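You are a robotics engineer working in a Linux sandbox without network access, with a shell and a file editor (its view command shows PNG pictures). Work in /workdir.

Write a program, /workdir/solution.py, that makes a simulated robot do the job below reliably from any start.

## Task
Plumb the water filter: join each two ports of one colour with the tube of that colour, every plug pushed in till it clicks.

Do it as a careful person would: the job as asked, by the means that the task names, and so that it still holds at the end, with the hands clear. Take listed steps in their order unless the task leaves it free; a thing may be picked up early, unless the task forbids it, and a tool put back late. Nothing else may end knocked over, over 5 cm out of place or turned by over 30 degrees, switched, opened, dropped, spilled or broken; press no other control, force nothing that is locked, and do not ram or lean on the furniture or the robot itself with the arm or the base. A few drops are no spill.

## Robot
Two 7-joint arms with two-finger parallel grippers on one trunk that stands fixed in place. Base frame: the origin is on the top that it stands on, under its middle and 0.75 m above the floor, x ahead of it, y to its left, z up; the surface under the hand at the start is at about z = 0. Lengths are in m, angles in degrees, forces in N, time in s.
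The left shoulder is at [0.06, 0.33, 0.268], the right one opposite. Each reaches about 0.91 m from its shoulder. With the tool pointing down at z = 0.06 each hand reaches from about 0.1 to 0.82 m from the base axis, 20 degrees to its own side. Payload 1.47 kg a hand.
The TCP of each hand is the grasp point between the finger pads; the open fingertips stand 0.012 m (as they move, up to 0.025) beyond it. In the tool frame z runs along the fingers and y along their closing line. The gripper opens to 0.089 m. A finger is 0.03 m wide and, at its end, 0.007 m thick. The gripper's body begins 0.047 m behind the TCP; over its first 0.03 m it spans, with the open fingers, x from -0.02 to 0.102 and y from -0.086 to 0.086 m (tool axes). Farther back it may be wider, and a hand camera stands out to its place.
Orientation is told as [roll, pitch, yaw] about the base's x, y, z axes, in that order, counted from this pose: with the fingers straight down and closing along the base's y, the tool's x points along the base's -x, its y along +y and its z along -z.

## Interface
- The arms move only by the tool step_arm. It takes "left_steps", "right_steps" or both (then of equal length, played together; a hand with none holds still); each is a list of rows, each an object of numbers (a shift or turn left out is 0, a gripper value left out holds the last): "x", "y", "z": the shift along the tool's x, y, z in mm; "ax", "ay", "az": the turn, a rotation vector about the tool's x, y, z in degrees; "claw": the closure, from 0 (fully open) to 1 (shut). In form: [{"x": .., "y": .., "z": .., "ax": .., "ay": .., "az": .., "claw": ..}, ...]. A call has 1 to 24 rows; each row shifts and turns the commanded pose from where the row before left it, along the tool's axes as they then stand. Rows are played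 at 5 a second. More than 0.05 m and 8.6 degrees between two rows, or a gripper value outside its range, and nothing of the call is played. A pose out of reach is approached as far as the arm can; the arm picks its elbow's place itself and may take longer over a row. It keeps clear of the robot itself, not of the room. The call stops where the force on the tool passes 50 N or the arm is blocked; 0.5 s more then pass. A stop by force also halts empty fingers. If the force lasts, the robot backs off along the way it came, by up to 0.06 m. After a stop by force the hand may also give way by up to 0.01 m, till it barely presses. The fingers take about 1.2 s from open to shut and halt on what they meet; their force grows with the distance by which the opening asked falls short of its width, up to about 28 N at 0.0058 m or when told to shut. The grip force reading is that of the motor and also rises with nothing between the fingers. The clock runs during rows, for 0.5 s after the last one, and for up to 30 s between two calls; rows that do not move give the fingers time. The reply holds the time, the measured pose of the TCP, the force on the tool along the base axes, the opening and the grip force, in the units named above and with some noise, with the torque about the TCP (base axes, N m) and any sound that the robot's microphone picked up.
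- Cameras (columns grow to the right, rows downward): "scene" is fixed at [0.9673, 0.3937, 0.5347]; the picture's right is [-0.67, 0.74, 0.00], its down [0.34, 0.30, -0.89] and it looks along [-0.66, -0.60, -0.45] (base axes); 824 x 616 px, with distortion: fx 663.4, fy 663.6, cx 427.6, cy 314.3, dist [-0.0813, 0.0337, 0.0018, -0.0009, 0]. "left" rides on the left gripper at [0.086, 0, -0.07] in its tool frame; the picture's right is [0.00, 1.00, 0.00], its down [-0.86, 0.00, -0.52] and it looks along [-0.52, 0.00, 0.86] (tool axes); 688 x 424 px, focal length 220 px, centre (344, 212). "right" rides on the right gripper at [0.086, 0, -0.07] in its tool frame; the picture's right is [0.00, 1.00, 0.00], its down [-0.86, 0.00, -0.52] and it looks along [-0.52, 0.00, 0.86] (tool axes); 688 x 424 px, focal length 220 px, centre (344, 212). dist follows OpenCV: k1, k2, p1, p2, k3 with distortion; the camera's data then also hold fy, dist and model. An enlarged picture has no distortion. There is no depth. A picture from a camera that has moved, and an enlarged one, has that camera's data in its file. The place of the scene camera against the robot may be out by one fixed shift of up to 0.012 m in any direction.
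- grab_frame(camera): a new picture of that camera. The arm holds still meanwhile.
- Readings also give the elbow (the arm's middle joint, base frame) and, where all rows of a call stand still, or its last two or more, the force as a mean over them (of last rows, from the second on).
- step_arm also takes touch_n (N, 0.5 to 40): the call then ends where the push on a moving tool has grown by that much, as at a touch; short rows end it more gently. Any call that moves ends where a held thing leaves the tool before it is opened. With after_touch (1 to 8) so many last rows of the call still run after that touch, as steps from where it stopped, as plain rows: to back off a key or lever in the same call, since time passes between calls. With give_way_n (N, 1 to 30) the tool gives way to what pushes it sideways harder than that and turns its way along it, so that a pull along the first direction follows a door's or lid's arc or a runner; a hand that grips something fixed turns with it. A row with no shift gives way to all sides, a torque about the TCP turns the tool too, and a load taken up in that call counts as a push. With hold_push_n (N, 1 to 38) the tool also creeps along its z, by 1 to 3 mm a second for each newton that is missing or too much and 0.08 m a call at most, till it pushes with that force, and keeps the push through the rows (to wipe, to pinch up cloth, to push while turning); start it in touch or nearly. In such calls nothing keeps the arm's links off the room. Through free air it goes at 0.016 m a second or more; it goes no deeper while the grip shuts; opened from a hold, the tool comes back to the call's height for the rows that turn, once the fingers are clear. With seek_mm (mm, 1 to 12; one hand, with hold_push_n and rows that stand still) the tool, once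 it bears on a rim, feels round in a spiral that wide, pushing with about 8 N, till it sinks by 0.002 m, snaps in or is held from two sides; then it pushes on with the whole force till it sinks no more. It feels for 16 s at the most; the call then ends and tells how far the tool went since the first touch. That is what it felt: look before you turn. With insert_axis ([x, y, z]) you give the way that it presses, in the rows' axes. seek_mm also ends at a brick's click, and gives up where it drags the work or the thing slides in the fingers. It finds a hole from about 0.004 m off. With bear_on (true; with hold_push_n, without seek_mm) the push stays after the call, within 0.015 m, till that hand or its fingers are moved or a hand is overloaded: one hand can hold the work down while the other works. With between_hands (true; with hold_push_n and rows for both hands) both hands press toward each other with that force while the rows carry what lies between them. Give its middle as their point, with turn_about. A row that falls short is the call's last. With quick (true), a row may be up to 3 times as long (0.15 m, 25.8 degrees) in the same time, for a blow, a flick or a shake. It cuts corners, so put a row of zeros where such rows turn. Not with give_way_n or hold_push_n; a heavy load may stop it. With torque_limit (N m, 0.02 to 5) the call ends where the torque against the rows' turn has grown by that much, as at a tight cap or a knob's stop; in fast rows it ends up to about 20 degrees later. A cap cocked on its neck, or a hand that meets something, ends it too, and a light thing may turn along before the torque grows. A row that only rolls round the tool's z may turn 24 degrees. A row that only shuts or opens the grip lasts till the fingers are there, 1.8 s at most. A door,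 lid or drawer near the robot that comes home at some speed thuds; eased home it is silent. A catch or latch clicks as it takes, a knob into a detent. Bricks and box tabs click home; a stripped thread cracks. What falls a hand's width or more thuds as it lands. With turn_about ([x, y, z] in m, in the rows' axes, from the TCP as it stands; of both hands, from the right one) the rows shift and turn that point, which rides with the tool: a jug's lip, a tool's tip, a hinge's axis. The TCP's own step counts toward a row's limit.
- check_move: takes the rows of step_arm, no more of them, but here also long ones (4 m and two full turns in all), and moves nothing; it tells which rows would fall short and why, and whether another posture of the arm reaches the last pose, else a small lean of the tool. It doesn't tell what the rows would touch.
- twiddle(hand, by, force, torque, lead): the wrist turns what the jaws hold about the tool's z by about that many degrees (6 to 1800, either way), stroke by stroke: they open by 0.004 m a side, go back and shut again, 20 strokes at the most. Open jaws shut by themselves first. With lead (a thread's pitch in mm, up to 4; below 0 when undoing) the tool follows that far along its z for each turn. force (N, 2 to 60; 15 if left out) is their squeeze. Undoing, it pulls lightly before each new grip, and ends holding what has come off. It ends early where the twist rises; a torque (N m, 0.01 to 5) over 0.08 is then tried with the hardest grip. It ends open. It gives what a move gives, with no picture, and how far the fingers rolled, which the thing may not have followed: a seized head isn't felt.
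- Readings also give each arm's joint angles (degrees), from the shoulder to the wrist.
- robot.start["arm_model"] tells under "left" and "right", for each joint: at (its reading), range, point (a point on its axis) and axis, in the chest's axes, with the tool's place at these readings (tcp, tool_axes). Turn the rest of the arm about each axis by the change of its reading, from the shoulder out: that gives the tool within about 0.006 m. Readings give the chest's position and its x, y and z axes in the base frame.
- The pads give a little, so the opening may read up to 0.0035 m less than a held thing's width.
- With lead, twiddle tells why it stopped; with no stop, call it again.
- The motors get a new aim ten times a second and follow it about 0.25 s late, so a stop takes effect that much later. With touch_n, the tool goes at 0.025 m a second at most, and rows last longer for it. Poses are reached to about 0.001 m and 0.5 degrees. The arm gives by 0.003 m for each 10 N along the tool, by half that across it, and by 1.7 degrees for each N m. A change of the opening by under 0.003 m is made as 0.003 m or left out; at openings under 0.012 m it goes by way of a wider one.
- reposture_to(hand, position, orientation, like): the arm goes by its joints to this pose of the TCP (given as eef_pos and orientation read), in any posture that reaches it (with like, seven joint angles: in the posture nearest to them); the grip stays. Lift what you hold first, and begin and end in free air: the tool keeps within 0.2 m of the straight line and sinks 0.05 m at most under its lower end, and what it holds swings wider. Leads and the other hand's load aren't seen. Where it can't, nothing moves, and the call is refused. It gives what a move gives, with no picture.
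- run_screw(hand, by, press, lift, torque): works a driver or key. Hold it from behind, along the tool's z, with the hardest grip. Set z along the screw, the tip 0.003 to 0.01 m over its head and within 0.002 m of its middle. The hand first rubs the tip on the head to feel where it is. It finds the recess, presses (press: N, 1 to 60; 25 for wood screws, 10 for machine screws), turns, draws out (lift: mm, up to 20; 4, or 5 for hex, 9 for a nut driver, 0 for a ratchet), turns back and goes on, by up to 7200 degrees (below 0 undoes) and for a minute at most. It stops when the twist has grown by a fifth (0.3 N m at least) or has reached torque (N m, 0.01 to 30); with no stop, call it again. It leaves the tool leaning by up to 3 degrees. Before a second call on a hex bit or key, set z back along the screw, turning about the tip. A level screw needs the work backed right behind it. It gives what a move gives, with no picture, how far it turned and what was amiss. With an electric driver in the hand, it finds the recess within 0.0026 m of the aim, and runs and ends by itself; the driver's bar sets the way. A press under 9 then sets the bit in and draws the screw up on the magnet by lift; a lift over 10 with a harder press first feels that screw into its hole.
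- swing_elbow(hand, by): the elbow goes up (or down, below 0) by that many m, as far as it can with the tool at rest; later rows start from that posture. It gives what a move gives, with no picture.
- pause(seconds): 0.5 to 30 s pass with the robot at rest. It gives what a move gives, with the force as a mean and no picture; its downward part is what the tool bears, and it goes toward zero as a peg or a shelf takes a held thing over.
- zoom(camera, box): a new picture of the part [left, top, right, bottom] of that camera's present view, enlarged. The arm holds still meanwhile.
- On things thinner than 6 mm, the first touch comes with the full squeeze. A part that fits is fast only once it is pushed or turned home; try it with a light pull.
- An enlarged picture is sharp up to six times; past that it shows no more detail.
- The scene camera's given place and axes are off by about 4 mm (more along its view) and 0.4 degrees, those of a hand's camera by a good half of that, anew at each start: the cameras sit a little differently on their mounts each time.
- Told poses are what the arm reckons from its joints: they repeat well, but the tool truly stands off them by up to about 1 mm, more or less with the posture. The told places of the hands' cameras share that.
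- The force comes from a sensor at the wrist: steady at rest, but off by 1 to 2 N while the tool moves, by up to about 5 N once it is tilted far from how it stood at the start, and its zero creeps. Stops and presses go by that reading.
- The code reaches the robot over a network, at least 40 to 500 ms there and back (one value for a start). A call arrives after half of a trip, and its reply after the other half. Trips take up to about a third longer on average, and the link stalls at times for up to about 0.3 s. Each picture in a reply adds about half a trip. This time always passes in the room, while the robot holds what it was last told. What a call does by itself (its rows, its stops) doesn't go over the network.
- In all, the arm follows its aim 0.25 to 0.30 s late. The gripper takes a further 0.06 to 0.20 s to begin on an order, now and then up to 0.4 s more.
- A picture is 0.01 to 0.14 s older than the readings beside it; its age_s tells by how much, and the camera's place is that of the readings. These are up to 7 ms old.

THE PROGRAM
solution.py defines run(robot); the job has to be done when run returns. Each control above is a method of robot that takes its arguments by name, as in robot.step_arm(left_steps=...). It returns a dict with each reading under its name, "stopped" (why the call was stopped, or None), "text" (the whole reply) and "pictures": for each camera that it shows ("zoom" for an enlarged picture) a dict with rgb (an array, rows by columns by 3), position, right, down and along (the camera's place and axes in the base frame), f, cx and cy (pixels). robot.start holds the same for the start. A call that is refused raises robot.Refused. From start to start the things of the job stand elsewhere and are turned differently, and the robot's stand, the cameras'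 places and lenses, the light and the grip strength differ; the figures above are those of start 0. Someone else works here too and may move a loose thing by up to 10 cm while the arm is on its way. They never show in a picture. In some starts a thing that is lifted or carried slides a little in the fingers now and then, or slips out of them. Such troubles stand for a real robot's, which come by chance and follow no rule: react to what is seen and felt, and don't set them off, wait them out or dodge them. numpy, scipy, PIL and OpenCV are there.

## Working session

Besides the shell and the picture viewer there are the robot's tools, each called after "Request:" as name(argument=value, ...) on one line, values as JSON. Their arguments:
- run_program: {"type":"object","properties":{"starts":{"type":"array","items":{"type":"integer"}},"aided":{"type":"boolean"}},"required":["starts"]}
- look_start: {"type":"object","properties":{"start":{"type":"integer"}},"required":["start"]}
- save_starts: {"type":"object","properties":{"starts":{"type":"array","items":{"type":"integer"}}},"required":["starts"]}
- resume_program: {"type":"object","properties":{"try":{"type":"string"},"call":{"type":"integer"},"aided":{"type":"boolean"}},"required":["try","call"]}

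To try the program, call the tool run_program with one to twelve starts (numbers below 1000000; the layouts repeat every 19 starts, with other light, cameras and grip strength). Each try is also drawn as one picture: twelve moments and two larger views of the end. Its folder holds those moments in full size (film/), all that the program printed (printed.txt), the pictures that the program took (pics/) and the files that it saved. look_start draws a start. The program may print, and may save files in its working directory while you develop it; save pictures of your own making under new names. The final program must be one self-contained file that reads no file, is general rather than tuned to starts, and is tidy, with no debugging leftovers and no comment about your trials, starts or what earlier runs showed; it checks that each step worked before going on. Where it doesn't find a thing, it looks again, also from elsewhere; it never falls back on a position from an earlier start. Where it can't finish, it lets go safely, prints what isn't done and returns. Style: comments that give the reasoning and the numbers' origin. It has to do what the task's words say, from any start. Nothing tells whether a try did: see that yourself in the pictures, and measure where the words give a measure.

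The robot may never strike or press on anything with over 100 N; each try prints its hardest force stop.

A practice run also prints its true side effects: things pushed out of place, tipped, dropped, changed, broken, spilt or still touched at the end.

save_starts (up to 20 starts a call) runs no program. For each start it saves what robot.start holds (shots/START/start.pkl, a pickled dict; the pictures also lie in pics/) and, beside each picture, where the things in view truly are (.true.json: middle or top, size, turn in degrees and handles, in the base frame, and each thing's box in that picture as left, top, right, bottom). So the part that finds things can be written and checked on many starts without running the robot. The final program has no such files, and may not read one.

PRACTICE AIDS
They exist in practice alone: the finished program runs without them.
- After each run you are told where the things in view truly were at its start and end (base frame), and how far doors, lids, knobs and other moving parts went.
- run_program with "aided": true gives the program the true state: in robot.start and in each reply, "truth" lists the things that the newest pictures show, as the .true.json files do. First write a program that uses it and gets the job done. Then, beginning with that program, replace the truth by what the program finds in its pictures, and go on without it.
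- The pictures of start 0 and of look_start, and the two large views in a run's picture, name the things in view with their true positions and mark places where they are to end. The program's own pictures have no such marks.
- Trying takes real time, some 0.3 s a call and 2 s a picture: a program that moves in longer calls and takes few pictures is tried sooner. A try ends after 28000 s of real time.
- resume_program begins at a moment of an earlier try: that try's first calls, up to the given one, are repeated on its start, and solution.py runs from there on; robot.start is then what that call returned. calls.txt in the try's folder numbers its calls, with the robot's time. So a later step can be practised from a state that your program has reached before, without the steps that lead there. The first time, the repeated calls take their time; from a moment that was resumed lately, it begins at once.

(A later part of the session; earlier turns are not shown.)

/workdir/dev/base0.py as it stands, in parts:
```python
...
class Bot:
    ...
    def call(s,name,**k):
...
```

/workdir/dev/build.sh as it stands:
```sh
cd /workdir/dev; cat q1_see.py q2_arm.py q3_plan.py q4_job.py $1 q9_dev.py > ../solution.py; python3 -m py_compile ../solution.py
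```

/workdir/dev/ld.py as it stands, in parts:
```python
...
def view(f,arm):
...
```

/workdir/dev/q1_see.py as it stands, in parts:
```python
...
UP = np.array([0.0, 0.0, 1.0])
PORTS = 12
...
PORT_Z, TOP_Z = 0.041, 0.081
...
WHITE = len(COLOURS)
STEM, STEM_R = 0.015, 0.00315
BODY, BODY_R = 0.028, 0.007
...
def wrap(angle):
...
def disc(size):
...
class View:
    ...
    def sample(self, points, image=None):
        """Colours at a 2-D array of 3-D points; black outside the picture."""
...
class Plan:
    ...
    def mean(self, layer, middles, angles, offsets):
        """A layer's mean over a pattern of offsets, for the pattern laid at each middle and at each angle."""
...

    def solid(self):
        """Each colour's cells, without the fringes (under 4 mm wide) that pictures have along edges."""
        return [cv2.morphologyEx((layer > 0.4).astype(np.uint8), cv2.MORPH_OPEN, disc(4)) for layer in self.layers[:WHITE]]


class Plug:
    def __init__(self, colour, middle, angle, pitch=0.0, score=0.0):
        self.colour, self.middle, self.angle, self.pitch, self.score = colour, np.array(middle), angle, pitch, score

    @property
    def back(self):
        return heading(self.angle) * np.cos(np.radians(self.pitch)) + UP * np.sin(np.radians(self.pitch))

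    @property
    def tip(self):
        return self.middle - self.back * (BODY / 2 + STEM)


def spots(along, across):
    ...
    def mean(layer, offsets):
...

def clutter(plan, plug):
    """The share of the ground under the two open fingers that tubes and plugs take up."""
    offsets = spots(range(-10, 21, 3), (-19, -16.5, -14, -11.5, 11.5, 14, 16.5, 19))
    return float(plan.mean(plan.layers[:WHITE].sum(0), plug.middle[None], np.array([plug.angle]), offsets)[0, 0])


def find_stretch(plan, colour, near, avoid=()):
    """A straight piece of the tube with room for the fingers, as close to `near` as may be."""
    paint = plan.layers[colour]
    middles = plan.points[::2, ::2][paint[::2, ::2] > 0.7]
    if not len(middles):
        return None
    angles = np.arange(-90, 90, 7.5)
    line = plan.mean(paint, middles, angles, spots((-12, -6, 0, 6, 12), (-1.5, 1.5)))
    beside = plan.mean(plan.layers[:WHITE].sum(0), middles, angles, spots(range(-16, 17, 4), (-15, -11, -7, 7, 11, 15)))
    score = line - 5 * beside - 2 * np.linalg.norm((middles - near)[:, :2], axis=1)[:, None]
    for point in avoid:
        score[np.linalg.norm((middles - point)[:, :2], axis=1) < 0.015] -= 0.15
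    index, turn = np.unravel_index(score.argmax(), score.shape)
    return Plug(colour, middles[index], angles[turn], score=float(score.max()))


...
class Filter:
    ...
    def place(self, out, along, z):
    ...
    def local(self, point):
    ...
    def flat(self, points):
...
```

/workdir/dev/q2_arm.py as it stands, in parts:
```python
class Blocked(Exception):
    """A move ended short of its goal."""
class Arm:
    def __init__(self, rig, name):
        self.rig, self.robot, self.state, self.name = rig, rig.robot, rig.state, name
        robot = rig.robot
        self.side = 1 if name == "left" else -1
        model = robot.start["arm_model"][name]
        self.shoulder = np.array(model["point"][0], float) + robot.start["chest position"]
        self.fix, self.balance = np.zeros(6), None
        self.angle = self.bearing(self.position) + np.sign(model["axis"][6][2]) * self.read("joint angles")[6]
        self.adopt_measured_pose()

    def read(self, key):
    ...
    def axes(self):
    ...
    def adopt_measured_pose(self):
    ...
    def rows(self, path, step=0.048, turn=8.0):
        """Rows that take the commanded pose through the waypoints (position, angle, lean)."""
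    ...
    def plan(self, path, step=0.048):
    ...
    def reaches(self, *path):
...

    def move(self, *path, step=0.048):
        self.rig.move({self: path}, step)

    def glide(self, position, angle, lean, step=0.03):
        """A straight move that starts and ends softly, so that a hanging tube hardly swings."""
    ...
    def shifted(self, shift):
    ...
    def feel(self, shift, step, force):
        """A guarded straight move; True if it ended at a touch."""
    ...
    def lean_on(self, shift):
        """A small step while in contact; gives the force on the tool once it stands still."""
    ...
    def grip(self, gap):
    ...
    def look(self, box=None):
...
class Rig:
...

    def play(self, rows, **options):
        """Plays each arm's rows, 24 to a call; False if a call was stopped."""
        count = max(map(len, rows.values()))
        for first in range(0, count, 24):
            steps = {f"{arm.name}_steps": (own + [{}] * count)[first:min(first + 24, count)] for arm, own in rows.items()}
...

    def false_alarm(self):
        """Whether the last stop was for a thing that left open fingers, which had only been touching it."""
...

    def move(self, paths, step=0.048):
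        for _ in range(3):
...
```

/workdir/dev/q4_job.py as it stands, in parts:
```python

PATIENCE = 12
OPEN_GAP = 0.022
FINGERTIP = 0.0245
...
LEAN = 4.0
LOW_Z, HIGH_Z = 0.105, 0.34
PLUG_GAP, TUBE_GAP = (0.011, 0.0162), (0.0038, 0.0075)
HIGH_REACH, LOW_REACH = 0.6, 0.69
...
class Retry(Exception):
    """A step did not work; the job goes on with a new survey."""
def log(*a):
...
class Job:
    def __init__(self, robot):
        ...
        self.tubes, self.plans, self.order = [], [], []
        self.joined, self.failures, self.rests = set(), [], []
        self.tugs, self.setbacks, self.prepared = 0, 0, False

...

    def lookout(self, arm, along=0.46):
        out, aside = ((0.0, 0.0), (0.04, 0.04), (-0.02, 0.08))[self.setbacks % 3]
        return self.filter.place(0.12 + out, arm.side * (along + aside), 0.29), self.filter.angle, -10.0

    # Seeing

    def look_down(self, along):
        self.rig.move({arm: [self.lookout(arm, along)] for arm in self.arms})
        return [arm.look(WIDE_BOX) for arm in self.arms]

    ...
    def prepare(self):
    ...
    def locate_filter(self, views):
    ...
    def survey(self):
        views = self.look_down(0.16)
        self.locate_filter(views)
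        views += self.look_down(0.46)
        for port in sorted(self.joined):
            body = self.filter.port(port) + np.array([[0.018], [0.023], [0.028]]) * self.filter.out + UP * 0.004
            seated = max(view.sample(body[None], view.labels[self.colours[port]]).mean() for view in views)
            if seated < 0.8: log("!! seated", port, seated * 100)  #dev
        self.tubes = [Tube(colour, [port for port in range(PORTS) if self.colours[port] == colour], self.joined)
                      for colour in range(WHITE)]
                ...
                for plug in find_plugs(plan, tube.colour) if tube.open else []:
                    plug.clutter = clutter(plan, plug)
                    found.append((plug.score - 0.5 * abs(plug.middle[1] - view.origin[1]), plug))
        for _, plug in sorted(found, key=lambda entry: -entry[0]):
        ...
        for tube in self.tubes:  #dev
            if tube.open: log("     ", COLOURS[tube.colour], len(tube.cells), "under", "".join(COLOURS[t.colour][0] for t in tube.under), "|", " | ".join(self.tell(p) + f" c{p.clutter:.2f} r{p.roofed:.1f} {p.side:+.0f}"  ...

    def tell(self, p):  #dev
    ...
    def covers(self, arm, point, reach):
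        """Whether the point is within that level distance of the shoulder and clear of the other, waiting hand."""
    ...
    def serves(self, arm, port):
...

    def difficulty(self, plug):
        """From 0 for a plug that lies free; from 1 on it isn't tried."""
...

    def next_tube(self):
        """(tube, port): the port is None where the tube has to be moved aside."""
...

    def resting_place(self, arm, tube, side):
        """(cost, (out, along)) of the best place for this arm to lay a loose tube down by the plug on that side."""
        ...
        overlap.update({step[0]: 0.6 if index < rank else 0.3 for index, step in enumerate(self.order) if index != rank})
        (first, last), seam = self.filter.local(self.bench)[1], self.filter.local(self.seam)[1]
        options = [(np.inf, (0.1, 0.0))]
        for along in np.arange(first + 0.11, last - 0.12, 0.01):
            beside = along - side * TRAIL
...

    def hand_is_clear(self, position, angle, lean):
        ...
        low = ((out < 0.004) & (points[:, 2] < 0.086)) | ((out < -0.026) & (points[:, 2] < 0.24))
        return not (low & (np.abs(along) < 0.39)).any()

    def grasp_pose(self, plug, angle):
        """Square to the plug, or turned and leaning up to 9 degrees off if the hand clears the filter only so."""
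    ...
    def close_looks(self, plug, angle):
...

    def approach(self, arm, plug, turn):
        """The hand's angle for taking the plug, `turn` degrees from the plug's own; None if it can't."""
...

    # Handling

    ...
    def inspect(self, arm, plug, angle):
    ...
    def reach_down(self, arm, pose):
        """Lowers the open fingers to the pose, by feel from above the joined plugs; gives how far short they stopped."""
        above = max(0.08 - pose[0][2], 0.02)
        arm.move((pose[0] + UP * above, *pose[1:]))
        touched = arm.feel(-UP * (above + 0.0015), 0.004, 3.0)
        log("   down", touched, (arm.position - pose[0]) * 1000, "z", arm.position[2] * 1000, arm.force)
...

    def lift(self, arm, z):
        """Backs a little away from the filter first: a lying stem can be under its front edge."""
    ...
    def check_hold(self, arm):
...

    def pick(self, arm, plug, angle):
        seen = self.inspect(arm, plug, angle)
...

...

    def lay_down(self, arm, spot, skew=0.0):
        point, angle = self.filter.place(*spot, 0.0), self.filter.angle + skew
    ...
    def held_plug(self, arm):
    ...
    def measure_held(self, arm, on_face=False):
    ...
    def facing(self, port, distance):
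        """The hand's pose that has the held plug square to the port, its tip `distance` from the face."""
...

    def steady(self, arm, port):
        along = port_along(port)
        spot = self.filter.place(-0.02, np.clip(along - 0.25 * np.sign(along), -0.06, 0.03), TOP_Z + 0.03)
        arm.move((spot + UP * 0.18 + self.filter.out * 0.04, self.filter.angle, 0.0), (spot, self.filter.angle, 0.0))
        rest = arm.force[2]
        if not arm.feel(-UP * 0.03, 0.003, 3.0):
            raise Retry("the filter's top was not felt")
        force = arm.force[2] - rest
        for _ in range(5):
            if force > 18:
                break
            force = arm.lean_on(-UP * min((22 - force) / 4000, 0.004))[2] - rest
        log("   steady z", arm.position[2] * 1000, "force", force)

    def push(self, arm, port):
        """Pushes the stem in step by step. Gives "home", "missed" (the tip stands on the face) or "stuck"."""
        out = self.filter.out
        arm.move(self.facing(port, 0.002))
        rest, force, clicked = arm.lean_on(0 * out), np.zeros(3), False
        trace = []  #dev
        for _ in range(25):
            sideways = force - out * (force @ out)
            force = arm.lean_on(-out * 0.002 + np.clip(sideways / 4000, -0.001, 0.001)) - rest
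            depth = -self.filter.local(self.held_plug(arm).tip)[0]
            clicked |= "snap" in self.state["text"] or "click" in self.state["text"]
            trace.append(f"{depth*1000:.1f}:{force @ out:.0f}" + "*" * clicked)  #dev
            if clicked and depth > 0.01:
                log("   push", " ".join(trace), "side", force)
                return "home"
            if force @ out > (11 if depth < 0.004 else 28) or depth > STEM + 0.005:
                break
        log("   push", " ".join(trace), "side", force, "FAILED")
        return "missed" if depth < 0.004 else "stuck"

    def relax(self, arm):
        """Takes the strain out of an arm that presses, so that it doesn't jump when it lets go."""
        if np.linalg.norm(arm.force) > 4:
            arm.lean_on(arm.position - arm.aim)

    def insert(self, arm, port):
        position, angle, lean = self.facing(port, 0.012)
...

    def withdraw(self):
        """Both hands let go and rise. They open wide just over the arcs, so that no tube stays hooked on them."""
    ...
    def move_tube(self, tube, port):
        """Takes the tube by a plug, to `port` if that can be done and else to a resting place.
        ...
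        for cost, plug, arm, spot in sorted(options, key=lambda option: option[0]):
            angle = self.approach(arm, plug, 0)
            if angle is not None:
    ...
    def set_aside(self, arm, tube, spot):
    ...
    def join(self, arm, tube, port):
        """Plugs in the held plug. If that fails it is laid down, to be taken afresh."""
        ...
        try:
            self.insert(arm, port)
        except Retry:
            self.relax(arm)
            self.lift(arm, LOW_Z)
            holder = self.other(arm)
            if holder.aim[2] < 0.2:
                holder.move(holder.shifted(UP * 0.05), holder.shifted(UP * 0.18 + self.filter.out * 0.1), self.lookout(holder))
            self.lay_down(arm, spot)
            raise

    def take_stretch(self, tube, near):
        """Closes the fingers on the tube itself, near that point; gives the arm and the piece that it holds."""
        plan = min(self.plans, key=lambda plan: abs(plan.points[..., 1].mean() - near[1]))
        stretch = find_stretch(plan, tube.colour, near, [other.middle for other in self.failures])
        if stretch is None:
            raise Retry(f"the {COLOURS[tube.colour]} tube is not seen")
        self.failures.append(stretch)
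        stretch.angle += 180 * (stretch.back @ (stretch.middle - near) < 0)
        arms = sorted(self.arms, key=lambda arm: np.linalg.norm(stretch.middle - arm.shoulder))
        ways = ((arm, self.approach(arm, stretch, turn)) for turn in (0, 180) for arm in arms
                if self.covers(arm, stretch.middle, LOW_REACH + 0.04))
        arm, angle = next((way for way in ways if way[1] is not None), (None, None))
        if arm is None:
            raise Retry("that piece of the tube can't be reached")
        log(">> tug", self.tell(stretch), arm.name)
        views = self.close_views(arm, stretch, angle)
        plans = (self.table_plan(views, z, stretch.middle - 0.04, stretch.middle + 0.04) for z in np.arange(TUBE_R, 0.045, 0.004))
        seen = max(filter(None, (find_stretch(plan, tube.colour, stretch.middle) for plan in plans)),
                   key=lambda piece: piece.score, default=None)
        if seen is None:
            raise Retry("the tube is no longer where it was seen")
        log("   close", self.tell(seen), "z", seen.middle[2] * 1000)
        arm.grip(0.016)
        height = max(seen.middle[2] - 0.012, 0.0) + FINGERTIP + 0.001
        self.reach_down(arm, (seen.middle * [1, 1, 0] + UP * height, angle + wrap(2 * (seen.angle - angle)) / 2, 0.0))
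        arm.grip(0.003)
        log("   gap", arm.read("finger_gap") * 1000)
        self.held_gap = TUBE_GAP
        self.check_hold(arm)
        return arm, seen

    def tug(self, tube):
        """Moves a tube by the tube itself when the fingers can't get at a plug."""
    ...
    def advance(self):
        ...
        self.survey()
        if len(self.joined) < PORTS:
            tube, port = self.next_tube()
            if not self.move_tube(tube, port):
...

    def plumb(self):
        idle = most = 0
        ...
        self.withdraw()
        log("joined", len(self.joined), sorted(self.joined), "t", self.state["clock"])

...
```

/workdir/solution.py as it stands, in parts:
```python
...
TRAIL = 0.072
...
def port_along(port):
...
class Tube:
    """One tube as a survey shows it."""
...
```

View /tmp/m120.png

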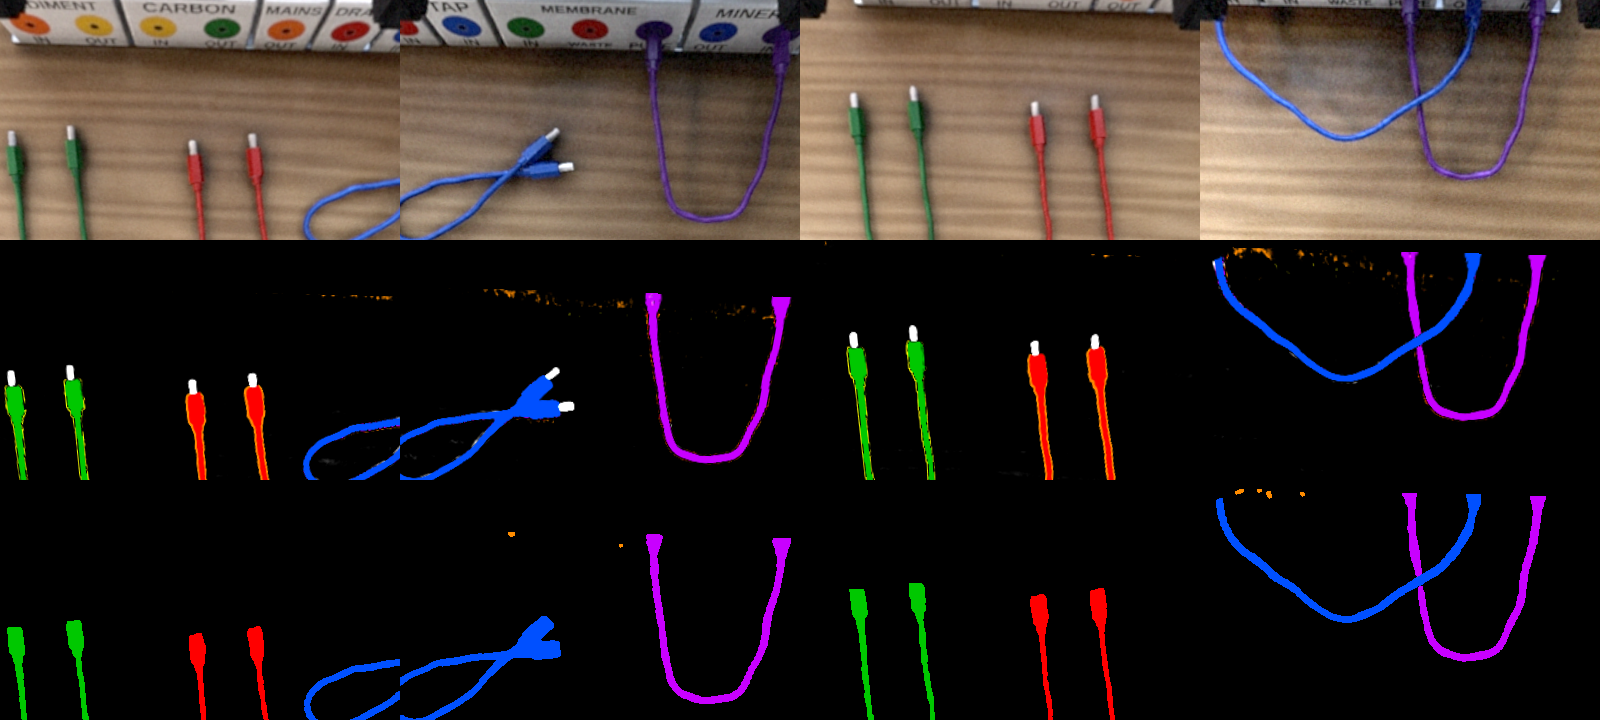

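```bash
cd /workdir; cp solution.py dev/sol_018.py; python3 - <<'E'
def sub(f,a,b):
    s=open(f).read(); assert s.count(a)==1,(f,a,s.count(a)); open(f,'w').write(s.replace(a,b))
def between(f,a,b,new):
    s=open(f).read(); i=s.index(a); j=s.index(b,i); open(f,'w').write(s[:i]+new+s[j:])
f='dev/q1_see.py'
between(f,"    def solid(self):","\n\nclass Plug:",'''    def solid(self):
        """Each colour's cells, without the fringes (under 4 mm wide) that pictures have along edges, and without
        lone specks smaller than a plug's body, such as the grain of the wood gives in deep shadow."""
        masks = []
        for layer in self.layers[:WHITE]:
            mask = cv2.morphologyEx((layer > 0.4).astype(np.uint8), cv2.MORPH_OPEN, disc(4))
            groups = cv2.connectedComponents(cv2.dilate(mask, disc(15)))[1]
            masks.append(mask * (np.bincount(groups.ravel(), mask.ravel()) > 380)[groups])
        return masks
''')
between(f,"def clutter(plan, plug):","\n\ndef find_stretch",'''def clutter(plan, plug):
    """The share of the ground under the two open fingers that tubes and plugs take up."""
    offsets = spots(range(-10, 21, 3), (-19, -16.5, -14, -11.5, 11.5, 14, 16.5, 19))
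    return float(plan.mean(plan.layers[:WHITE].sum(0), plug.middle[None], np.array([plug.angle]), offsets)[0, 0])


def stem_clutter(plan, plug):
    """The same for fingers that take the plug by its stem; other stems count too."""
    offsets = spots(range(-47, -16, 3), (-14, -11, -8, 8, 11, 14))
    return float(plan.mean(plan.layers.sum(0), plug.middle[None], np.array([plug.angle]), offsets)[0, 0])
''')
f='dev/q2_arm.py'
sub(f,'''        self.angle = self.bearing(self.position) + np.sign(model["axis"][6][2]) * self.read("joint angles")[6]
''','''        self.senses = np.sign([model["axis"][0][2], model["axis"][6][2]])
        self.angle = self.bearing(self.position) + self.senses[1] * self.read("joint angles")[6]
''')
sub(f,'''    def move(self, *path, step=0.048):
        self.rig.move({self: path}, step)
''','''    def move(self, *path, step=0.048, within=0.006):
        self.rig.move({self: path}, step, within)

    def set_upright(self):
        """Over many moves the elbow wanders sideways and back, where it would meet the window. This brings it
        back over the line from the shoulder to the hand: the third and fifth joints at 0."""
        joints, bearing = self.read("joint angles"), self.bearing(self.position)
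        log("   posture", self.name, joints, self.read("elbow") * 1000)  #dev
        if abs(joints[2]) > 25:
            first, last = self.senses * (bearing, self.angle - bearing)
            self.rig.call("reposture_to", hand=self.name, position=self.position.tolist(),
                          orientation=self.read("orientation").tolist(), like=[first, 0, 0, joints[3], 0, 90, last])
            self.rig.adopt_measured_poses()
            log("   upright", self.name, self.read("joint angles"), self.read("elbow") * 1000, self.state["stopped"])  #dev
''')
between(f,"    def play(self, rows, **options):","    def false_alarm",'''    def call(self, control, **arguments):
        reply = getattr(self.robot, control)(**arguments)
        self.state.clear()
        self.state.update(reply)
        for arm in self.arms: arm.back = min(getattr(arm, "back", 9), arm.read("elbow")[0])  #dev

    def adopt_measured_poses(self):
        for arm in self.arms:
            arm.adopt_measured_pose()

    def play(self, rows, **options):
        """Plays each arm's rows, 24 to a call; False if a call was stopped."""
        count = max(map(len, rows.values()))
        for first in range(0, count, 24):
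            steps = {f"{arm.name}_steps": (own + [{}] * count)[first:min(first + 24, count)] for arm, own in rows.items()}
            self.call("step_arm", **steps, **options)
            if self.state["stopped"]:
                if "changed by" not in self.state["stopped"]: log("   STOP", self.state["stopped"], [(a.name, a.position * 1000, a.force) for a in rows])
                self.adopt_measured_poses()
                return False
        return True

''')
s=open(f).read(); s=s[:s.index("    def move(self, paths, step=0.048):")]+'''    def move(self, paths, step=0.048, within=0.006):
        """Moves through free air. Rows are relative, so a tenth of a degree in the reckoned axes grows into mm over
        a long way: each move is therefore reckoned from the measured end of the last, and repeated if it is off."""
        for _ in range(3):
            if not self.play({arm: arm.plan(path, step) + [{}] for arm, path in paths.items()}):
                if self.false_alarm():
                    continue
                raise Blocked(self.state["stopped"])
            short = [arm for arm in paths if np.linalg.norm(arm.position - arm.aim) > 0.006]
            if short:
                log("   short", [(arm.name, np.round((arm.position - arm.aim) * 1000), arm.force) for arm in short])
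                if any(np.linalg.norm(arm.force) > 6 for arm in short):
                    raise Blocked("something is in the way")
                self.play({arm: [{}, {}] for arm in short})
            for arm in paths:
                if np.linalg.norm(arm.position - arm.aim) > 0.006:
                    arm.adopt_measured_pose()
                arm.aim = arm.position
            paths = {arm: path[-1:] for arm, path in paths.items() if np.linalg.norm(arm.position - path[-1][0]) > within}
            if not paths:
                return
            if within < 0.002: log("   off", [(arm.position - path[-1][0]) * 1000 for arm, path in paths.items()])  #dev
        if any(np.linalg.norm(arm.position - path[-1][0]) > 0.006 for arm, path in paths.items()):
            raise Blocked("the pose is out of reach")
'''
open(f,'w').write(s)

f='dev/q4_job.py'
sub(f,"        self.joined, self.failures, self.rests = set(), [], []\n","        self.joined, self.unsure, self.checked = set(), set(), set()\n        self.failures, self.rests = [], []\n")
between(f,"    def lookout(self","    # Seeing",'''    def lookout(self, arm, along=0.46):
        out, aside = ((0.0, 0.0), (0.04, 0.04), (-0.02, 0.08))[self.setbacks % 3]
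        return self.filter.place(0.12 + out, min(arm.side * (along + aside), self.wall - 0.18), 0.29), self.filter.angle, -10.0

    @property
    def wall(self):
        return 0.64 if self.bench is None else self.filter.local(self.bench[1])[1]

''')
sub(f,'''        views = self.look_down(0.16)
        self.locate_filter(views)
''','''        views = self.look_down(0.16)
        self.locate_filter(views)
        for arm in self.arms:
            arm.set_upright()
''')
between(f,"        for port in sorted(self.joined):\n            body","        self.tubes = [Tube(",'''        for port in self.joined - self.checked:
            seated = max(plug_in_port(view, self.filter, port, self.colours[port]) for view in views)
            if seated < 0.7: log("!! seated", port, seated * 100)  #dev
            if seated < 0.25:
                self.unsure.add(port)
''')
sub(f,"                    plug.clutter = clutter(plan, plug)\n","                    plug.clutter, plug.stem_clutter = clutter(plan, plug), stem_clutter(plan, plug)\n")
sub(f,'f" c{p.clutter:.2f} r','f" c{p.clutter:.2f}/{p.stem_clutter:.2f} r')
sub(f,'''        (first, last), seam = self.filter.local(self.bench)[1], self.filter.local(self.seam)[1]
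''','''        first, seam = self.filter.local(np.array([self.bench[0], self.seam]))[1]
''')
sub(f,"np.arange(first + 0.11, last - 0.12, 0.01):","np.arange(first + 0.11, self.wall - 0.12 - TRAIL * (side < 0), 0.01):")
sub(f,"        return not (low & (np.abs(along) < 0.39)).any()","        return not ((low & (np.abs(along) < 0.39)) | (along > self.wall - 0.015)).any()")
between(f,"    def approach(self, arm, plug, turn):","    # Handling",'''    def stem_pose(self, plug, angle):
        """Upright over the stem, with the fingers' rear edges 2 mm before the plug's body."""
        return (plug.middle - plug.back * (BODY / 2 + 0.017)) * [1, 1, 0] + UP * (FINGERTIP + 0.001), angle, 0.0

    def approach(self, arm, plug, turn, pose_for):
        """The hand's angle for taking the plug, `turn` degrees from the plug's own; None if it can't."""
        bearing = arm.bearing(plug.middle)
        angle = bearing + wrap(plug.angle + turn - bearing)
        poses = self.close_looks(plug, angle) + [pose_for(plug, angle)]
        if abs(angle - bearing) < 160 and all(self.hand_is_clear(*pose) for pose in poses) and arm.reaches(*poses):
            return angle
        return None

''')
sub(f,"self.approach(arm, plug, 0)","self.approach(arm, plug, 0, self.grasp_pose)")
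sub(f,"self.approach(arm, stretch, turn))","self.approach(arm, stretch, turn, self.grasp_pose))")
sub(f,"        arm.move((pose[0] + UP * above, *pose[1:]))\n        touched = arm.feel(-UP * (above + 0.0015), 0.004, 3.0)","        arm.move((pose[0] + UP * above, *pose[1:]), within=0.001)\n        touched = arm.feel(pose[0] - UP * 0.0015 - arm.aim, 0.004, 3.0)")
between(f,"    def pick(self, arm, plug, angle):","    def lay_down",'''    def grasp(self, arm, plug, pose):
        if self.reach_down(arm, pose) > 0.0035 + 0.015 * abs(np.sin(np.radians(pose[2]))):
            raise Retry("a finger came down on something")
        arm.grip(0.0)
        middle, back = arm.axes.T @ (plug.middle - arm.position), arm.axes.T @ plug.back
        self.held_gap = PLUG_GAP
        self.held = plug.colour, middle * [1, 0, 1], back * [1, 0, 1] / np.linalg.norm(back[[0, 2]])
        log("   gap", arm.read("finger_gap") * 1000, "held", middle * 1000, arm.force)

    def pick(self, arm, plug, angle):
        seen = self.inspect(arm, plug, angle)
        pose = self.grasp_pose(seen, angle + wrap(seen.angle - plug.angle))
        if pose[2] > LEAN + 2: log("   leaning", pose[2], "turned", wrap(pose[1] - seen.angle))  #dev
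        self.grasp(arm, seen, pose)
        self.check_hold(arm)
        self.lift(arm, LOW_Z)
        self.check_hold(arm)

    def carry(self, arm, spot):
        """Takes a loose tube, hanging from one plug, over the others; ends low over the spot."""
        def high(point):
            offset = (point - arm.shoulder) * [1, 1, 0]
            return arm.shoulder * [1, 1, 0] + offset * min(HIGH_REACH / np.linalg.norm(offset), 1) + UP * HIGH_Z

        unit = self.filter
        start, over = np.maximum(unit.flat(arm.aim), (0.06, -np.inf)), unit.place(*spot, 0.0) - unit.out * 0.04
        caught = arm.feel(high(unit.place(*start, 0.0)) - arm.aim, 0.02, 10.0)
        log("   high", arm.force, arm.read("finger_gap") * 1000)
        if "held thing left" in self.state["text"]:
            raise Retry("the tube slipped from the fingers")
        if caught:
            self.lay_down(arm, start, arm.angle - unit.angle)
            raise Retry("the tube is caught on something")
        self.check_hold(arm)
        arm.glide(high(over), unit.angle, LEAN)
        self.check_hold(arm)
        arm.glide(over + UP * 0.23, unit.angle, LEAN, step=0.015)
        arm.glide(unit.place(*spot, LOW_Z), unit.angle, LEAN, step=0.02)
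        self.check_hold(arm)

''')
between(f,"    def steady(self, arm, port):","    def withdraw(self):",'''    def steady(self, arm, port):
        along = port_along(port)
        if abs(along) < 0.18:
            return
        spot = self.filter.place(-0.02, np.clip(along - 0.25 * np.sign(along), -0.06, 0.03), TOP_Z + 0.03)
        arm.move((spot + UP * 0.18 + self.filter.out * 0.04, self.filter.angle, 0.0), (spot, self.filter.angle, 0.0))
        rest = arm.force[2]
        if not arm.feel(-UP * 0.03, 0.003, 3.0):
            raise Retry("the filter's top was not felt")
        force = arm.force[2] - rest
        for _ in range(5):
            if force > 18:
                break
            force = arm.lean_on(-UP * min((22 - force) / 4000, 0.004))[2] - rest
        log("   steady z", arm.position[2] * 1000, "force", force, "elbow", arm.read("elbow") * 1000)

    def depth(self, arm):
        """How far the held plug's tip is behind the filter's face."""
        return -self.filter.local(self.held_plug(arm).tip)[0]

    def push(self, arm, port, snapped=False):
        """Pushes the stem in step by step, giving way sideways; True at the click."""
        self.unsure.add(port)
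        out = self.filter.out
        rest, force, clicked = arm.lean_on(0 * out), np.zeros(3), False
        trace = []  #dev
        for _ in range(25):
            before = force @ out
            force = arm.lean_on(-out * 0.002 + np.clip((force - out * before) / 4000, -0.001, 0.001)) - rest
            depth = self.depth(arm)
            clicked |= depth > 0.008 and ("snap" in self.state["text"] or "click" in self.state["text"])
            snapped |= depth > 0.0125 and force @ out < before - 2
            trace.append(f"{depth*1000:.1f}:{force @ out:.0f}" + "*" * clicked)  #dev
            if clicked or force @ out > (11 if depth < 0.004 else 18 if snapped else 28) or depth > STEM + 0.007:
                break
        log("   push", " ".join(trace), "side", force, "" if clicked else "FAILED")
        log("   offset", np.array([self.filter.out, self.filter.along, UP]) @ (self.held_plug(arm).tip - self.filter.port(port)) * 1000)
        if clicked:
            self.joined.add(port)
            self.unsure.remove(port)
        self.relax(arm)
        return clicked

    def stays_in(self, arm, port):
        """A light pull, for when no click was heard. A plug that isn't latched ends clear of the face."""
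        for _ in range(20):
            if self.depth(arm) < -0.005:
                break
            if arm.lean_on(self.filter.out * 0.002) @ self.filter.out < -9:
                log("   held against a pull", arm.force)
                self.joined.add(port)
                self.relax(arm)
                break
        self.check_hold(arm)
        self.unsure.remove(port)
        return port in self.joined

    def relax(self, arm):
        """Takes the strain out of an arm that presses, so that it doesn't jump when it lets go."""
        if np.linalg.norm(arm.force) > 4:
            arm.lean_on(arm.position - arm.aim)

    def hover(self, arm, pose):
        arm.move((pose[0] * [1, 1, 0] + UP * LOW_Z, *pose[1:]), step=0.02)
        if not self.locate_filter([arm.look()]):
            raise Retry("the ports are not seen")

    def insert(self, arm, port):
        self.hover(arm, self.facing(port, 0.012))
        self.check_hold(arm)
        self.steady(self.other(arm), port)
        for _ in range(2):
            position, angle, lean = self.facing(port, 0.012)
            arm.move((position * [1, 1, 0] + UP * arm.aim[2], angle, lean), (position + UP * 0.005, angle, lean), step=0.02)
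            self.locate_filter([arm.look()])
            self.measure_held(arm)
            arm.move(self.facing(port, 0.003), within=0.0005)
            if self.push(arm, port):
                return
            if self.depth(arm) < 0.004:
                self.unsure.remove(port)
                self.measure_held(arm, on_face=True)
                arm.move(arm.shifted(self.filter.out * 0.004))
                arm.move(self.facing(port, 0.003), within=0.0005)
                if self.push(arm, port):
                    return
            if self.stays_in(arm, port):
                return
        raise Retry("the plug did not go home")

    def recheck(self, port):
        """Feels for a plug in a port that is in doubt. If there is one, it is pushed home and tried with a pull."""
        self.unsure.remove(port)
        self.checked.add(port)
        arm = min(self.arms, key=lambda arm: np.linalg.norm(self.filter.port(port) - arm.shoulder) - self.serves(arm, port))
        log(">> recheck", port, arm.name)

        def plug():
            return Plug(self.colours[port], self.filter.port(port) + self.filter.out * (BODY / 2 + 0.002), self.filter.angle)

        arm.grip(OPEN_GAP)
        self.hover(arm, self.grasp_pose(plug(), self.filter.angle))
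        self.steady(self.other(arm), port)
        self.grasp(arm, plug(), self.grasp_pose(plug(), self.filter.angle))
        self.joined.discard(port)
        self.check_hold(arm)
        if not (self.push(arm, port, snapped=True) or self.stays_in(arm, port)):
            self.take_back(arm, (0.065, port_along(port)))

    def take_back(self, arm, spot):
        """Lays down a plug that did not go in, to be taken afresh."""
        self.relax(arm)
        self.lift(arm, LOW_Z)
        holder = self.other(arm)
        if holder.aim[2] < 0.2:
            holder.move(holder.shifted(UP * 0.05), holder.shifted(UP * 0.18 + self.filter.out * 0.1), self.lookout(holder))
        self.lay_down(arm, spot)

''')
between(f,"        try:\n            self.insert(arm, port)","    def take_stretch",'''        try:
            self.insert(arm, port)
            log("   HOME", port)  #dev
            if DOUBT and len(self.joined) in (1, 5): self.joined.discard(port); self.unsure.add(port)  #dev
        except Retry:
            if port not in self.unsure:
                self.take_back(arm, spot)
            raise

    def uncross(self, tube):
        """Plugs that lie hooked in a V leave room only at their stems. The upper one lifts free; which that is
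        doesn't show, so they take turns. False if no stem can be taken."""
        turn = (-1) ** sum(colour == tube.colour for colour, _ in self.rests)
        for plug in sorted(tube.plugs, key=lambda plug: turn * plug.side):
            if len(tube.open) < 2 or plug.stem_clutter > 0.1 or plug.score < 0.8 or self.failed(plug) > 1:
                continue
            arms = [arm for arm in self.arms if self.covers(arm, plug.middle, LOW_REACH)]
            for arm in sorted(arms, key=lambda arm: self.resting_place(arm, tube, plug.side)[0]):
                angle = self.approach(arm, plug, 0, self.stem_pose)
                if angle is not None:
                    out, along = self.resting_place(arm, tube, plug.side)[1]
                    log(">> stem", self.tell(plug), arm.name, "to", out * 1000, along * 1000)
                    self.failures.append(plug)
                    seen = self.inspect(arm, plug, angle)
                    self.pinch(arm, self.stem_pose(seen, angle + wrap(seen.angle - plug.angle)), 0.0135)
                    self.lift(arm, LOW_Z)
                    self.set_aside(arm, tube, (max(out - 0.035, 0.045), along))
                    return True
        return False

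    def pinch(self, arm, pose, gap):
        """Takes a stem or the tube itself, from that opening."""
        arm.grip(gap)
        self.reach_down(arm, pose)
        arm.grip(0.002)
        log("   gap", arm.read("finger_gap") * 1000)
        self.held_gap = TUBE_GAP
        self.check_hold(arm)

''')
between(f,"        arm.grip(0.016)\n","        return arm, seen",'''        height = max(seen.middle[2] - 0.012, 0.0) + FINGERTIP + 0.001
        self.pinch(arm, (seen.middle * [1, 1, 0] + UP * height, angle + wrap(2 * (seen.angle - angle)) / 2, 0.0), 0.016)
''')
between(f,"    def difficulty(self, plug):","    def next_tube",'''    def failed(self, plug):
        return sum(other.colour == plug.colour and np.linalg.norm((other.middle - plug.middle)[:2]) < 0.012
                   for other in self.failures)

    def difficulty(self, plug):
        """From 0 for a plug that lies free; from 1 on it isn't tried."""
        return 5 * plug.clutter + 0.4 * plug.roofed + max(0.85 - plug.score, 0) + 0.6 * self.failed(plug)

''')
between(f,"        if len(self.joined) < PORTS:\n            tube, port","    def plumb",'''        if self.unsure:
            self.recheck(min(self.unsure))
        elif len(self.joined) < PORTS:
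            tube, port = self.next_tube()
            if not (self.move_tube(tube, port) or self.uncross(tube)):
                self.tug(tube)
        else:
            return True
        return False

''')
sub(f,"PATIENCE = 12\n","DOUBT = True  #dev\nPATIENCE = 12\n")
sub(f,'''sorted(self.joined), "t", self.state["clock"])''','''sorted(self.joined), "t", self.state["clock"], "elbows", [int(1000 * a.back) for a in self.arms])''')
f='dev/q1_see.py'
open(f,'a').write('''

def plug_in_port(view, unit, port, colour):
    """How much of a plug's rear shows in its colour where it stands when home. Were the port empty, these lines of
    sight would end on the white face under the disc. Of each row the best counts, for the body's faces glint."""
    offsets = spots((18, 22, 26, 30), (-4, 0, 4)).reshape(4, 3, 2) @ np.array([unit.out, unit.along])
    return view.sample(unit.port(port) + offsets, view.labels[colour]).max(1).mean()
''')
E
sh dev/build.sh
cat > dev/x1.py <<'E'
def run(robot):
    job = Job(robot); job.prepare()
    for k in range(2):
        job.survey()
        for a in job.arms:
            robot.swing_elbow(hand=a.name, by=-0.15); job.rig.call("pause", seconds=0.5); job.rig.adopt_measured_poses()
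            log("swung", a.read("joint angles"), a.read("elbow")*1000)
            break
    job.survey()
    t = min(job.tubes, key=lambda t: -min([p.clutter for p in t.plugs], default=0))
    job.next_tube()
    for k in range(2):
        t = job.tubes[t.colour]
        try: log(job.uncross(t))
        except (Retry, Blocked) as e: log("!!", e)
        job.withdraw(); job.survey(); job.next_tube()
E
sh dev/build.sh x1.py; sed -i 's/by=-0.15/by=-0.05/' solution.py; python3 dev/t7.py 3 2>&1 | tail -5
```

```text
Traceback (most recent call last):
  File "/workdir/dev/t7.py", line 11, in <module>
    vs=[View(pickle.load(open(f'/workdir/runs/009_start{s}/{f}.pkl','rb'))['pic']) for f in ('d001_left_over2','d003_right_over2')]
                         ~~~~^^^^^^^^^^^^^^^^^^^^^^^^^^^^^^^^^^^^^^^^^^^^
FileNotFoundError: [Errno 2] No such file or directory: '/workdir/runs/009_start3/d001_left_over2.pkl'
```

Request:
run_program(starts=[6,8,10,16,18,17])

```text
start 6: the program ran to its end; ended at 144 s after 97 calls; force stops 0; side effects: none; picture: runs/019_start6/film.png
truly, at the start (base frame, m): green tube middle [0.463, -0.232, 0.004]; green plug middle [0.377, -0.3, 0.007], turned 113.0 degrees; green plug middle [0.354, -0.245, 0.007], turned 113.0 degrees; red tube middle [0.489, -0.083, 0.004]; red plug middle [0.394, -0.14, 0.007], turned 105.0 degrees; red plug middle [0.378, -0.083, 0.007], turned 105.0 degrees; orange tube middle [0.523, -0.001, 0.004]; orange plug middle [0.416, -0.025, 0.007], turned 87.0 degrees; orange plug middle [0.42, 0.035, 0.007], turned 87.0 degrees; blue tube middle [0.486, 0.132, 0.004]; blue plug middle [0.383, 0.093, 0.007], turned 95.0 degrees; blue plug middle [0.378, 0.153, 0.007], turned 95.0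 degrees; yellow tube middle [0.464, 0.265, 0.004]; yellow plug middle [0.362, 0.239, 0.007], turned 89.0 degrees; yellow plug middle [0.358, 0.264, 0.007], turned 106.0 degrees; purple tube middle [0.511, 0.355, 0.007]
truly, at the end (base frame, m): green tube middle [0.463, -0.232, 0.004]; green plug middle [0.377, -0.3, 0.007], turned 113.0 degrees; green plug middle [0.354, -0.245, 0.007], turned 113.0 degrees; red tube middle [0.489, -0.083, 0.004]; red plug middle [0.394, -0.14, 0.007], turned 105.0 degrees; red plug middle [0.378, -0.083, 0.007], turned 105.0 degrees; orange tube middle [0.523, -0.001, 0.004]; orange plug middle [0.416, -0.025, 0.007], turned 87.0 degrees; orange plug middle [0.42, 0.035, 0.007], turned 87.0 degrees; blue tube middle [0.486, 0.132, 0.004]; blue plug middle [0.383, 0.093, 0.007], turned 95.0 degrees; blue plug middle [0.378, 0.153, 0.007], turned 95.0 degrees; yellow tube middle [0.464, 0.265, 0.004]; yellow plug middle [0.362, 0.239, 0.007], turned 89.0 degrees; yellow plug middle [0.358, 0.264, 0.007], turned 106.0 degrees; purple tube middle [0.511, 0.353, 0.007]
!! the fingers do not hold what they should
!! the fingers do not hold what they should
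      purple 823 under  | p d133 s313 a-42 q0.95 c0.31/0.00 r0.0 -1 | p d118 s299 a-2 q0.95 c0.31/0.01 r0.0 +1
   order p9 b6 r8 g3 o4 y2

start 8: the program ran to its end; ended at 245 s after 109 calls; force stops 0; side effects: none; picture: runs/019_start8/film.png
truly, at the start (base frame, m): green tube middle [0.532, -0.287, 0.004]; green plug middle [0.427, -0.251, 0.007], turned 55.0 degrees; green plug middle [0.461, -0.202, 0.007], turned 55.0 degrees; red tube middle [0.588, -0.013, 0.004]; red plug middle [0.478, -0.034, 0.007], turned 85.0 degrees; red plug middle [0.485, 0.027, 0.007], turned 85.0 degrees; orange tube middle [0.492, 0.019, 0.013]; orange plug middle [0.391, -0.017, 0.007], turned 78.0 degrees; orange plug middle [0.404, 0.042, 0.007], turned 78.0 degrees; blue tube middle [0.505, 0.138, 0.007]; blue plug middle [0.404, 0.119, 0.009], turned -69.0 degrees; blue plug middle [0.403, 0.146, 0.009], turned -106.0 degrees; yellow tube middle [0.494, 0.247, 0.004]; yellow plug middle [0.395, 0.287, 0.007], turned 52.0 degrees; yellow plug middle [0.418, 0.325, 0.007], turned 59.0 degrees; purple tube middle [0.467, 0.399, 0.004]
truly, at the end (base frame, m): green tube middle [0.532, -0.287, 0.004]; green plug middle [0.427, -0.251, 0.007], turned 55.0 degrees; green plug middle [0.461, -0.202, 0.007], turned 55.0 degrees; red tube middle [0.588, -0.013, 0.004]; red plug middle [0.478, -0.034, 0.007], turned 85.0 degrees; red plug middle [0.485, 0.027, 0.007], turned 85.0 degrees; orange tube middle [0.492, 0.019, 0.013]; orange plug middle [0.391, -0.017, 0.007], turned 78.0 degrees; orange plug middle [0.404, 0.042, 0.007], turned 78.0 degrees; blue tube middle [0.496, -0.103, 0.005]; blue plug middle [0.387, -0.075, 0.008],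 turned -89.0 degrees; blue plug middle [0.392, -0.146, 0.007], turned -83.0 degrees; yellow tube middle [0.494, 0.247, 0.004]; yellow plug middle [0.395, 0.287, 0.007], turned 52.0 degrees; yellow plug middle [0.418, 0.325, 0.007], turned 59.0 degrees; purple tube middle [0.467, 0.399, 0.004]
      purple 805 under  | p d47 s358 a1 q0.99 c0.00/0.00 r0.0 +1 | p d49 s296 a1 q0.99 c0.00/0.01 r0.0 -1
   order p11 b6 r8 g3 o0 y2

start 10: the program ran to its end; ended at 106 s after 66 calls; force stops 0; side effects: none; picture: runs/019_start10/film.png
truly, at the start (base frame, m): green tube middle [0.446, -0.388, 0.004]; green plug middle [0.336, -0.397, 0.007], turned 79.0 degrees; green plug middle [0.347, -0.338, 0.007], turned 79.0 degrees; red tube middle [0.554, -0.252, 0.004]; red plug middle [0.445, -0.238, 0.007], turned 67.0 degrees; red plug middle [0.468, -0.183, 0.007], turned 67.0 degrees; orange tube middle [0.467, -0.111, 0.004]; orange plug middle [0.364, -0.149, 0.007], turned 95.0 degrees; orange plug middle [0.359, -0.089, 0.007], turned 95.0 degrees; blue tube middle [0.496, -0.006, 0.004]; blue plug middle [0.391, -0.037, 0.007], turned 89.0 degrees; blue plug middle [0.389, 0.027, 0.007], turned 89.0 degrees; yellow tube middle [0.428, -0.023, 0.01]; yellow plug middle [0.327, -0.01, 0.009], turned -85.0 degrees; yellow plug middle [0.333, 0.016, 0.008], turned -125.0 degrees; purple tube middle [0.529, 0.29, 0.004]
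truly, at the end (base frame, m): green tube middle [0.446, -0.388, 0.004]; green plug middle [0.336, -0.397, 0.007], turned 79.0 degrees; green plug middle [0.347, -0.338, 0.007], turned 79.0 degrees; red tube middle [0.554, -0.252, 0.004]; red plug middle [0.445, -0.238, 0.007], turned 67.0 degrees; red plug middle [0.468, -0.183, 0.007], turned 67.0 degrees; orange tube middle [0.467, -0.111, 0.004]; orange plug middle [0.364, -0.149, 0.007], turned 95.0 degrees; orange plug middle [0.359, -0.089, 0.007], turned 95.0 degrees; blue tube middle [0.496, -0.006, 0.004]; blue plug middle [0.391, -0.037, 0.007], turned 89.0 degrees; blue plug middle [0.389, 0.027, 0.007], turned 89.0 degrees; yellow tube middle [0.428, -0.023, 0.01]; yellow plug middle [0.327, -0.01, 0.009], turned -85.0 degrees; yellow plug middle [0.333, 0.016, 0.008], turned -125.0 degrees; purple tube middle [0.529, 0.29, 0.004]
      purple 796 under  | p d148 s335 a24 q0.98 c0.00/0.00 r0.0 +1 | p d171 s278 a24 q0.98 c0.00/0.00 r0.0 -1
   order p9 b10 r8 g3 o0 y2

start 16: the program ran to its end; ended at 194 s after 109 calls; force stops 0; side effects: none; picture: runs/019_start16/film.png
truly, at the start (base frame, m): green tube middle [0.512, -0.237, 0.006]; green plug middle [0.414, -0.283, 0.007], turned 99.0 degrees; green plug middle [0.402, -0.23, 0.007], turned 101.0 degrees; red tube middle [0.573, -0.202, 0.005]; red plug middle [0.47, -0.165, 0.007], turned 54.0 degrees; red plug middle [0.506, -0.113, 0.007], turned 52.0 degrees; orange tube middle [0.512, -0.005, 0.006]; orange plug middle [0.423, -0.064, 0.007], turned 108.0 degrees; orange plug middle [0.406, -0.026, 0.007], turned 116.0 degrees; blue tube middle [0.55, 0.022, 0.005]; blue plug middle [0.442, 0.049, 0.007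], turned 60.0 degrees; blue plug middle [0.476, 0.104, 0.007], turned 59.0 degrees; yellow tube middle [0.504, 0.269, 0.004]; yellow plug middle [0.403, 0.22, 0.007], turned 102.0 degrees; yellow plug middle [0.399, 0.278, 0.007], turned 104.0 degrees; purple tube middle [0.594, 0.335, 0.006]
truly, at the end (base frame, m): green tube middle [0.512, -0.237, 0.006]; green plug middle [0.414, -0.283, 0.007], turned 99.0 degrees; green plug middle [0.402, -0.23, 0.007], turned 101.0 degrees; red tube middle [0.573, -0.202, 0.005]; red plug middle [0.47, -0.165, 0.007], turned 54.0 degrees; red plug middle [0.506, -0.113, 0.007], turned 52.0 degrees; orange tube middle [0.512, -0.005, 0.006]; orange plug middle [0.423, -0.064, 0.007], turned 108.0 degrees; orange plug middle [0.406, -0.026, 0.007], turned 116.0 degrees; blue tube middle [0.55, 0.022, 0.005]; blue plug middle [0.442, 0.049, 0.007], turned 60.0 degrees; blue plug middle [0.476, 0.104, 0.007], turned 59.0 degrees; yellow tube middle [0.504, 0.269, 0.004]; yellow plug middle [0.403, 0.22, 0.007], turned 102.0 degrees; yellow plug middle [0.399, 0.278, 0.007], turned 104.0 degrees; purple tube middle [0.463, 0.507, 0.004]
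      purple 800 under  | p d79 s429 a1 q0.97 c0.00/0.00 r0.0 +1 | p d87 s359 a11 q0.97 c0.00/0.00 r0.0 -1
   order o0 y1 g7 r5 b10 p9

start 18: the program ran to its end; ended at 152 s after 95 calls; force stops 0; side effects: none; picture: runs/019_start18/film.png
truly, at the start (base frame, m): green tube middle [0.56, -0.256, 0.004]; green plug middle [0.462, -0.308, 0.007], turned 102.0 degrees; green plug middle [0.45, -0.249, 0.007], turned 102.0 degrees; red tube middle [0.479, -0.129, 0.004]; red plug middle [0.394, -0.199, 0.007], turned 114.0 degrees; red plug middle [0.37, -0.145, 0.007], turned 114.0 degrees; orange tube middle [0.503, -0.061, 0.014]; orange plug middle [0.404, -0.072, 0.01], turned -69.0 degrees; orange plug middle [0.4, -0.048, 0.008], turned -112.0 degrees; blue tube middle [0.44, -0.012, 0.008]; blue plug middle [0.345, 0.045, 0.007], turned 42.0 degrees; blue plug middle [0.396, 0.092, 0.007], turned 39.0 degrees; yellow tube middle [0.503, 0.193, 0.004]; yellow plug middle [0.402, 0.148, 0.007], turned 98.0 degrees; yellow plug middle [0.394, 0.208, 0.007], turned 98.0 degrees; purple tube middle [0.478, 0.41, 0.004]
truly, at the end (base frame, m): green tube middle [0.56, -0.256, 0.004]; green plug middle [0.462, -0.308, 0.007], turned 102.0 degrees; green plug middle [0.45, -0.249, 0.007], turned 102.0 degrees; red tube middle [0.479, -0.129, 0.004]; red plug middle [0.394, -0.199, 0.007], turned 114.0 degrees; red plug middle [0.37, -0.145, 0.007], turned 114.0 degrees; orange tube middle [0.502, -0.067, 0.007]; orange plug middle [0.405, -0.084, 0.009], turned -66.0 degrees; orange plug middle [0.398, -0.058, 0.009], turned -107.0 degrees; blue tube middle [0.44, -0.014, 0.007]; blue plug middle [0.345, 0.043, 0.007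], turned 42.0 degrees; blue plug middle [0.397, 0.09, 0.007], turned 38.0 degrees; yellow tube middle [0.503, 0.193, 0.004]; yellow plug middle [0.402, 0.148, 0.007], turned 98.0 degrees; yellow plug middle [0.394, 0.208, 0.007], turned 98.0 degrees; purple tube middle [0.478, 0.41, 0.004]
!! the fingers do not hold what they should
!! the fingers do not hold what they should
      purple 762 under  | p d101 s386 a29 q0.95 c0.00/0.00 r0.0 +1 | p d132 s332 a29 q0.98 c0.04/0.00 r0.0 -1
   order p11 b6 r8 g3 o0 y2

start 17: the program ran to its end; ended at 210 s after 110 calls; force stops 0; side effects: none; picture: runs/019_start17/film.png
truly, at the start (base frame, m): green tube middle [0.572, -0.33, 0.004]; green plug middle [0.462, -0.316, 0.007], turned 67.0 degrees; green plug middle [0.486, -0.261, 0.007], turned 67.0 degrees; red tube middle [0.512, -0.149, 0.004]; red plug middle [0.409, -0.189, 0.007], turned 96.0 degrees; red plug middle [0.403, -0.129, 0.007], turned 96.0 degrees; orange tube middle [0.486, -0.002, 0.004]; orange plug middle [0.407, -0.078, 0.007], turned 119.0 degrees; orange plug middle [0.385, -0.035, 0.007], turned 125.0 degrees; blue tube middle [0.509, 0.09, 0.005]; blue plug middle [0.417, 0.14, 0.008], turned -102.0 degrees; blue plug middle [0.403, 0.114, 0.008], turned -117.0 degrees; yellow tube middle [0.5, 0.207, 0.004]; yellow plug middle [0.404, 0.155, 0.007], turned 103.0 degrees; yellow plug middle [0.39, 0.212, 0.007], turned 103.0 degrees; purple tube middle [0.518, 0.388, 0.004]
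truly, at the end (base frame, m): green tube middle [0.572, -0.33, 0.004]; green plug middle [0.462, -0.316, 0.007], turned 67.0 degrees; green plug middle [0.486, -0.261, 0.007], turned 67.0 degrees; red tube middle [0.512, -0.149, 0.004]; red plug middle [0.409, -0.189, 0.007], turned 96.0 degrees; red plug middle [0.403, -0.129, 0.007], turned 96.0 degrees; orange tube middle [0.486, -0.002, 0.004]; orange plug middle [0.407, -0.078, 0.007], turned 119.0 degrees; orange plug middle [0.385, -0.035, 0.007], turned 125.0 degrees; blue tube middle [0.509, 0.09, 0.005]; blue plug middle [0.417, 0.14, 0.008], turned -102.0 degrees; blue plug middle [0.403, 0.114, 0.008], turned -117.0 degrees; yellow tube middle [0.5, 0.207, 0.004]; yellow plug middle [0.404, 0.155, 0.007], turned 103.0 degrees; yellow plug middle [0.39, 0.212, 0.007], turned 103.0 degrees; purple tube middle [0.508, 0.382, 0.004]
      purple 765 under  | p d79 s361 a4 q0.98 c0.00/0.00 r0.0 +1 | p d83 s292 a9 q0.98 c0.01/0.01 r0.0 -1
   order p11 b6 r8 g3 o0 y2
```

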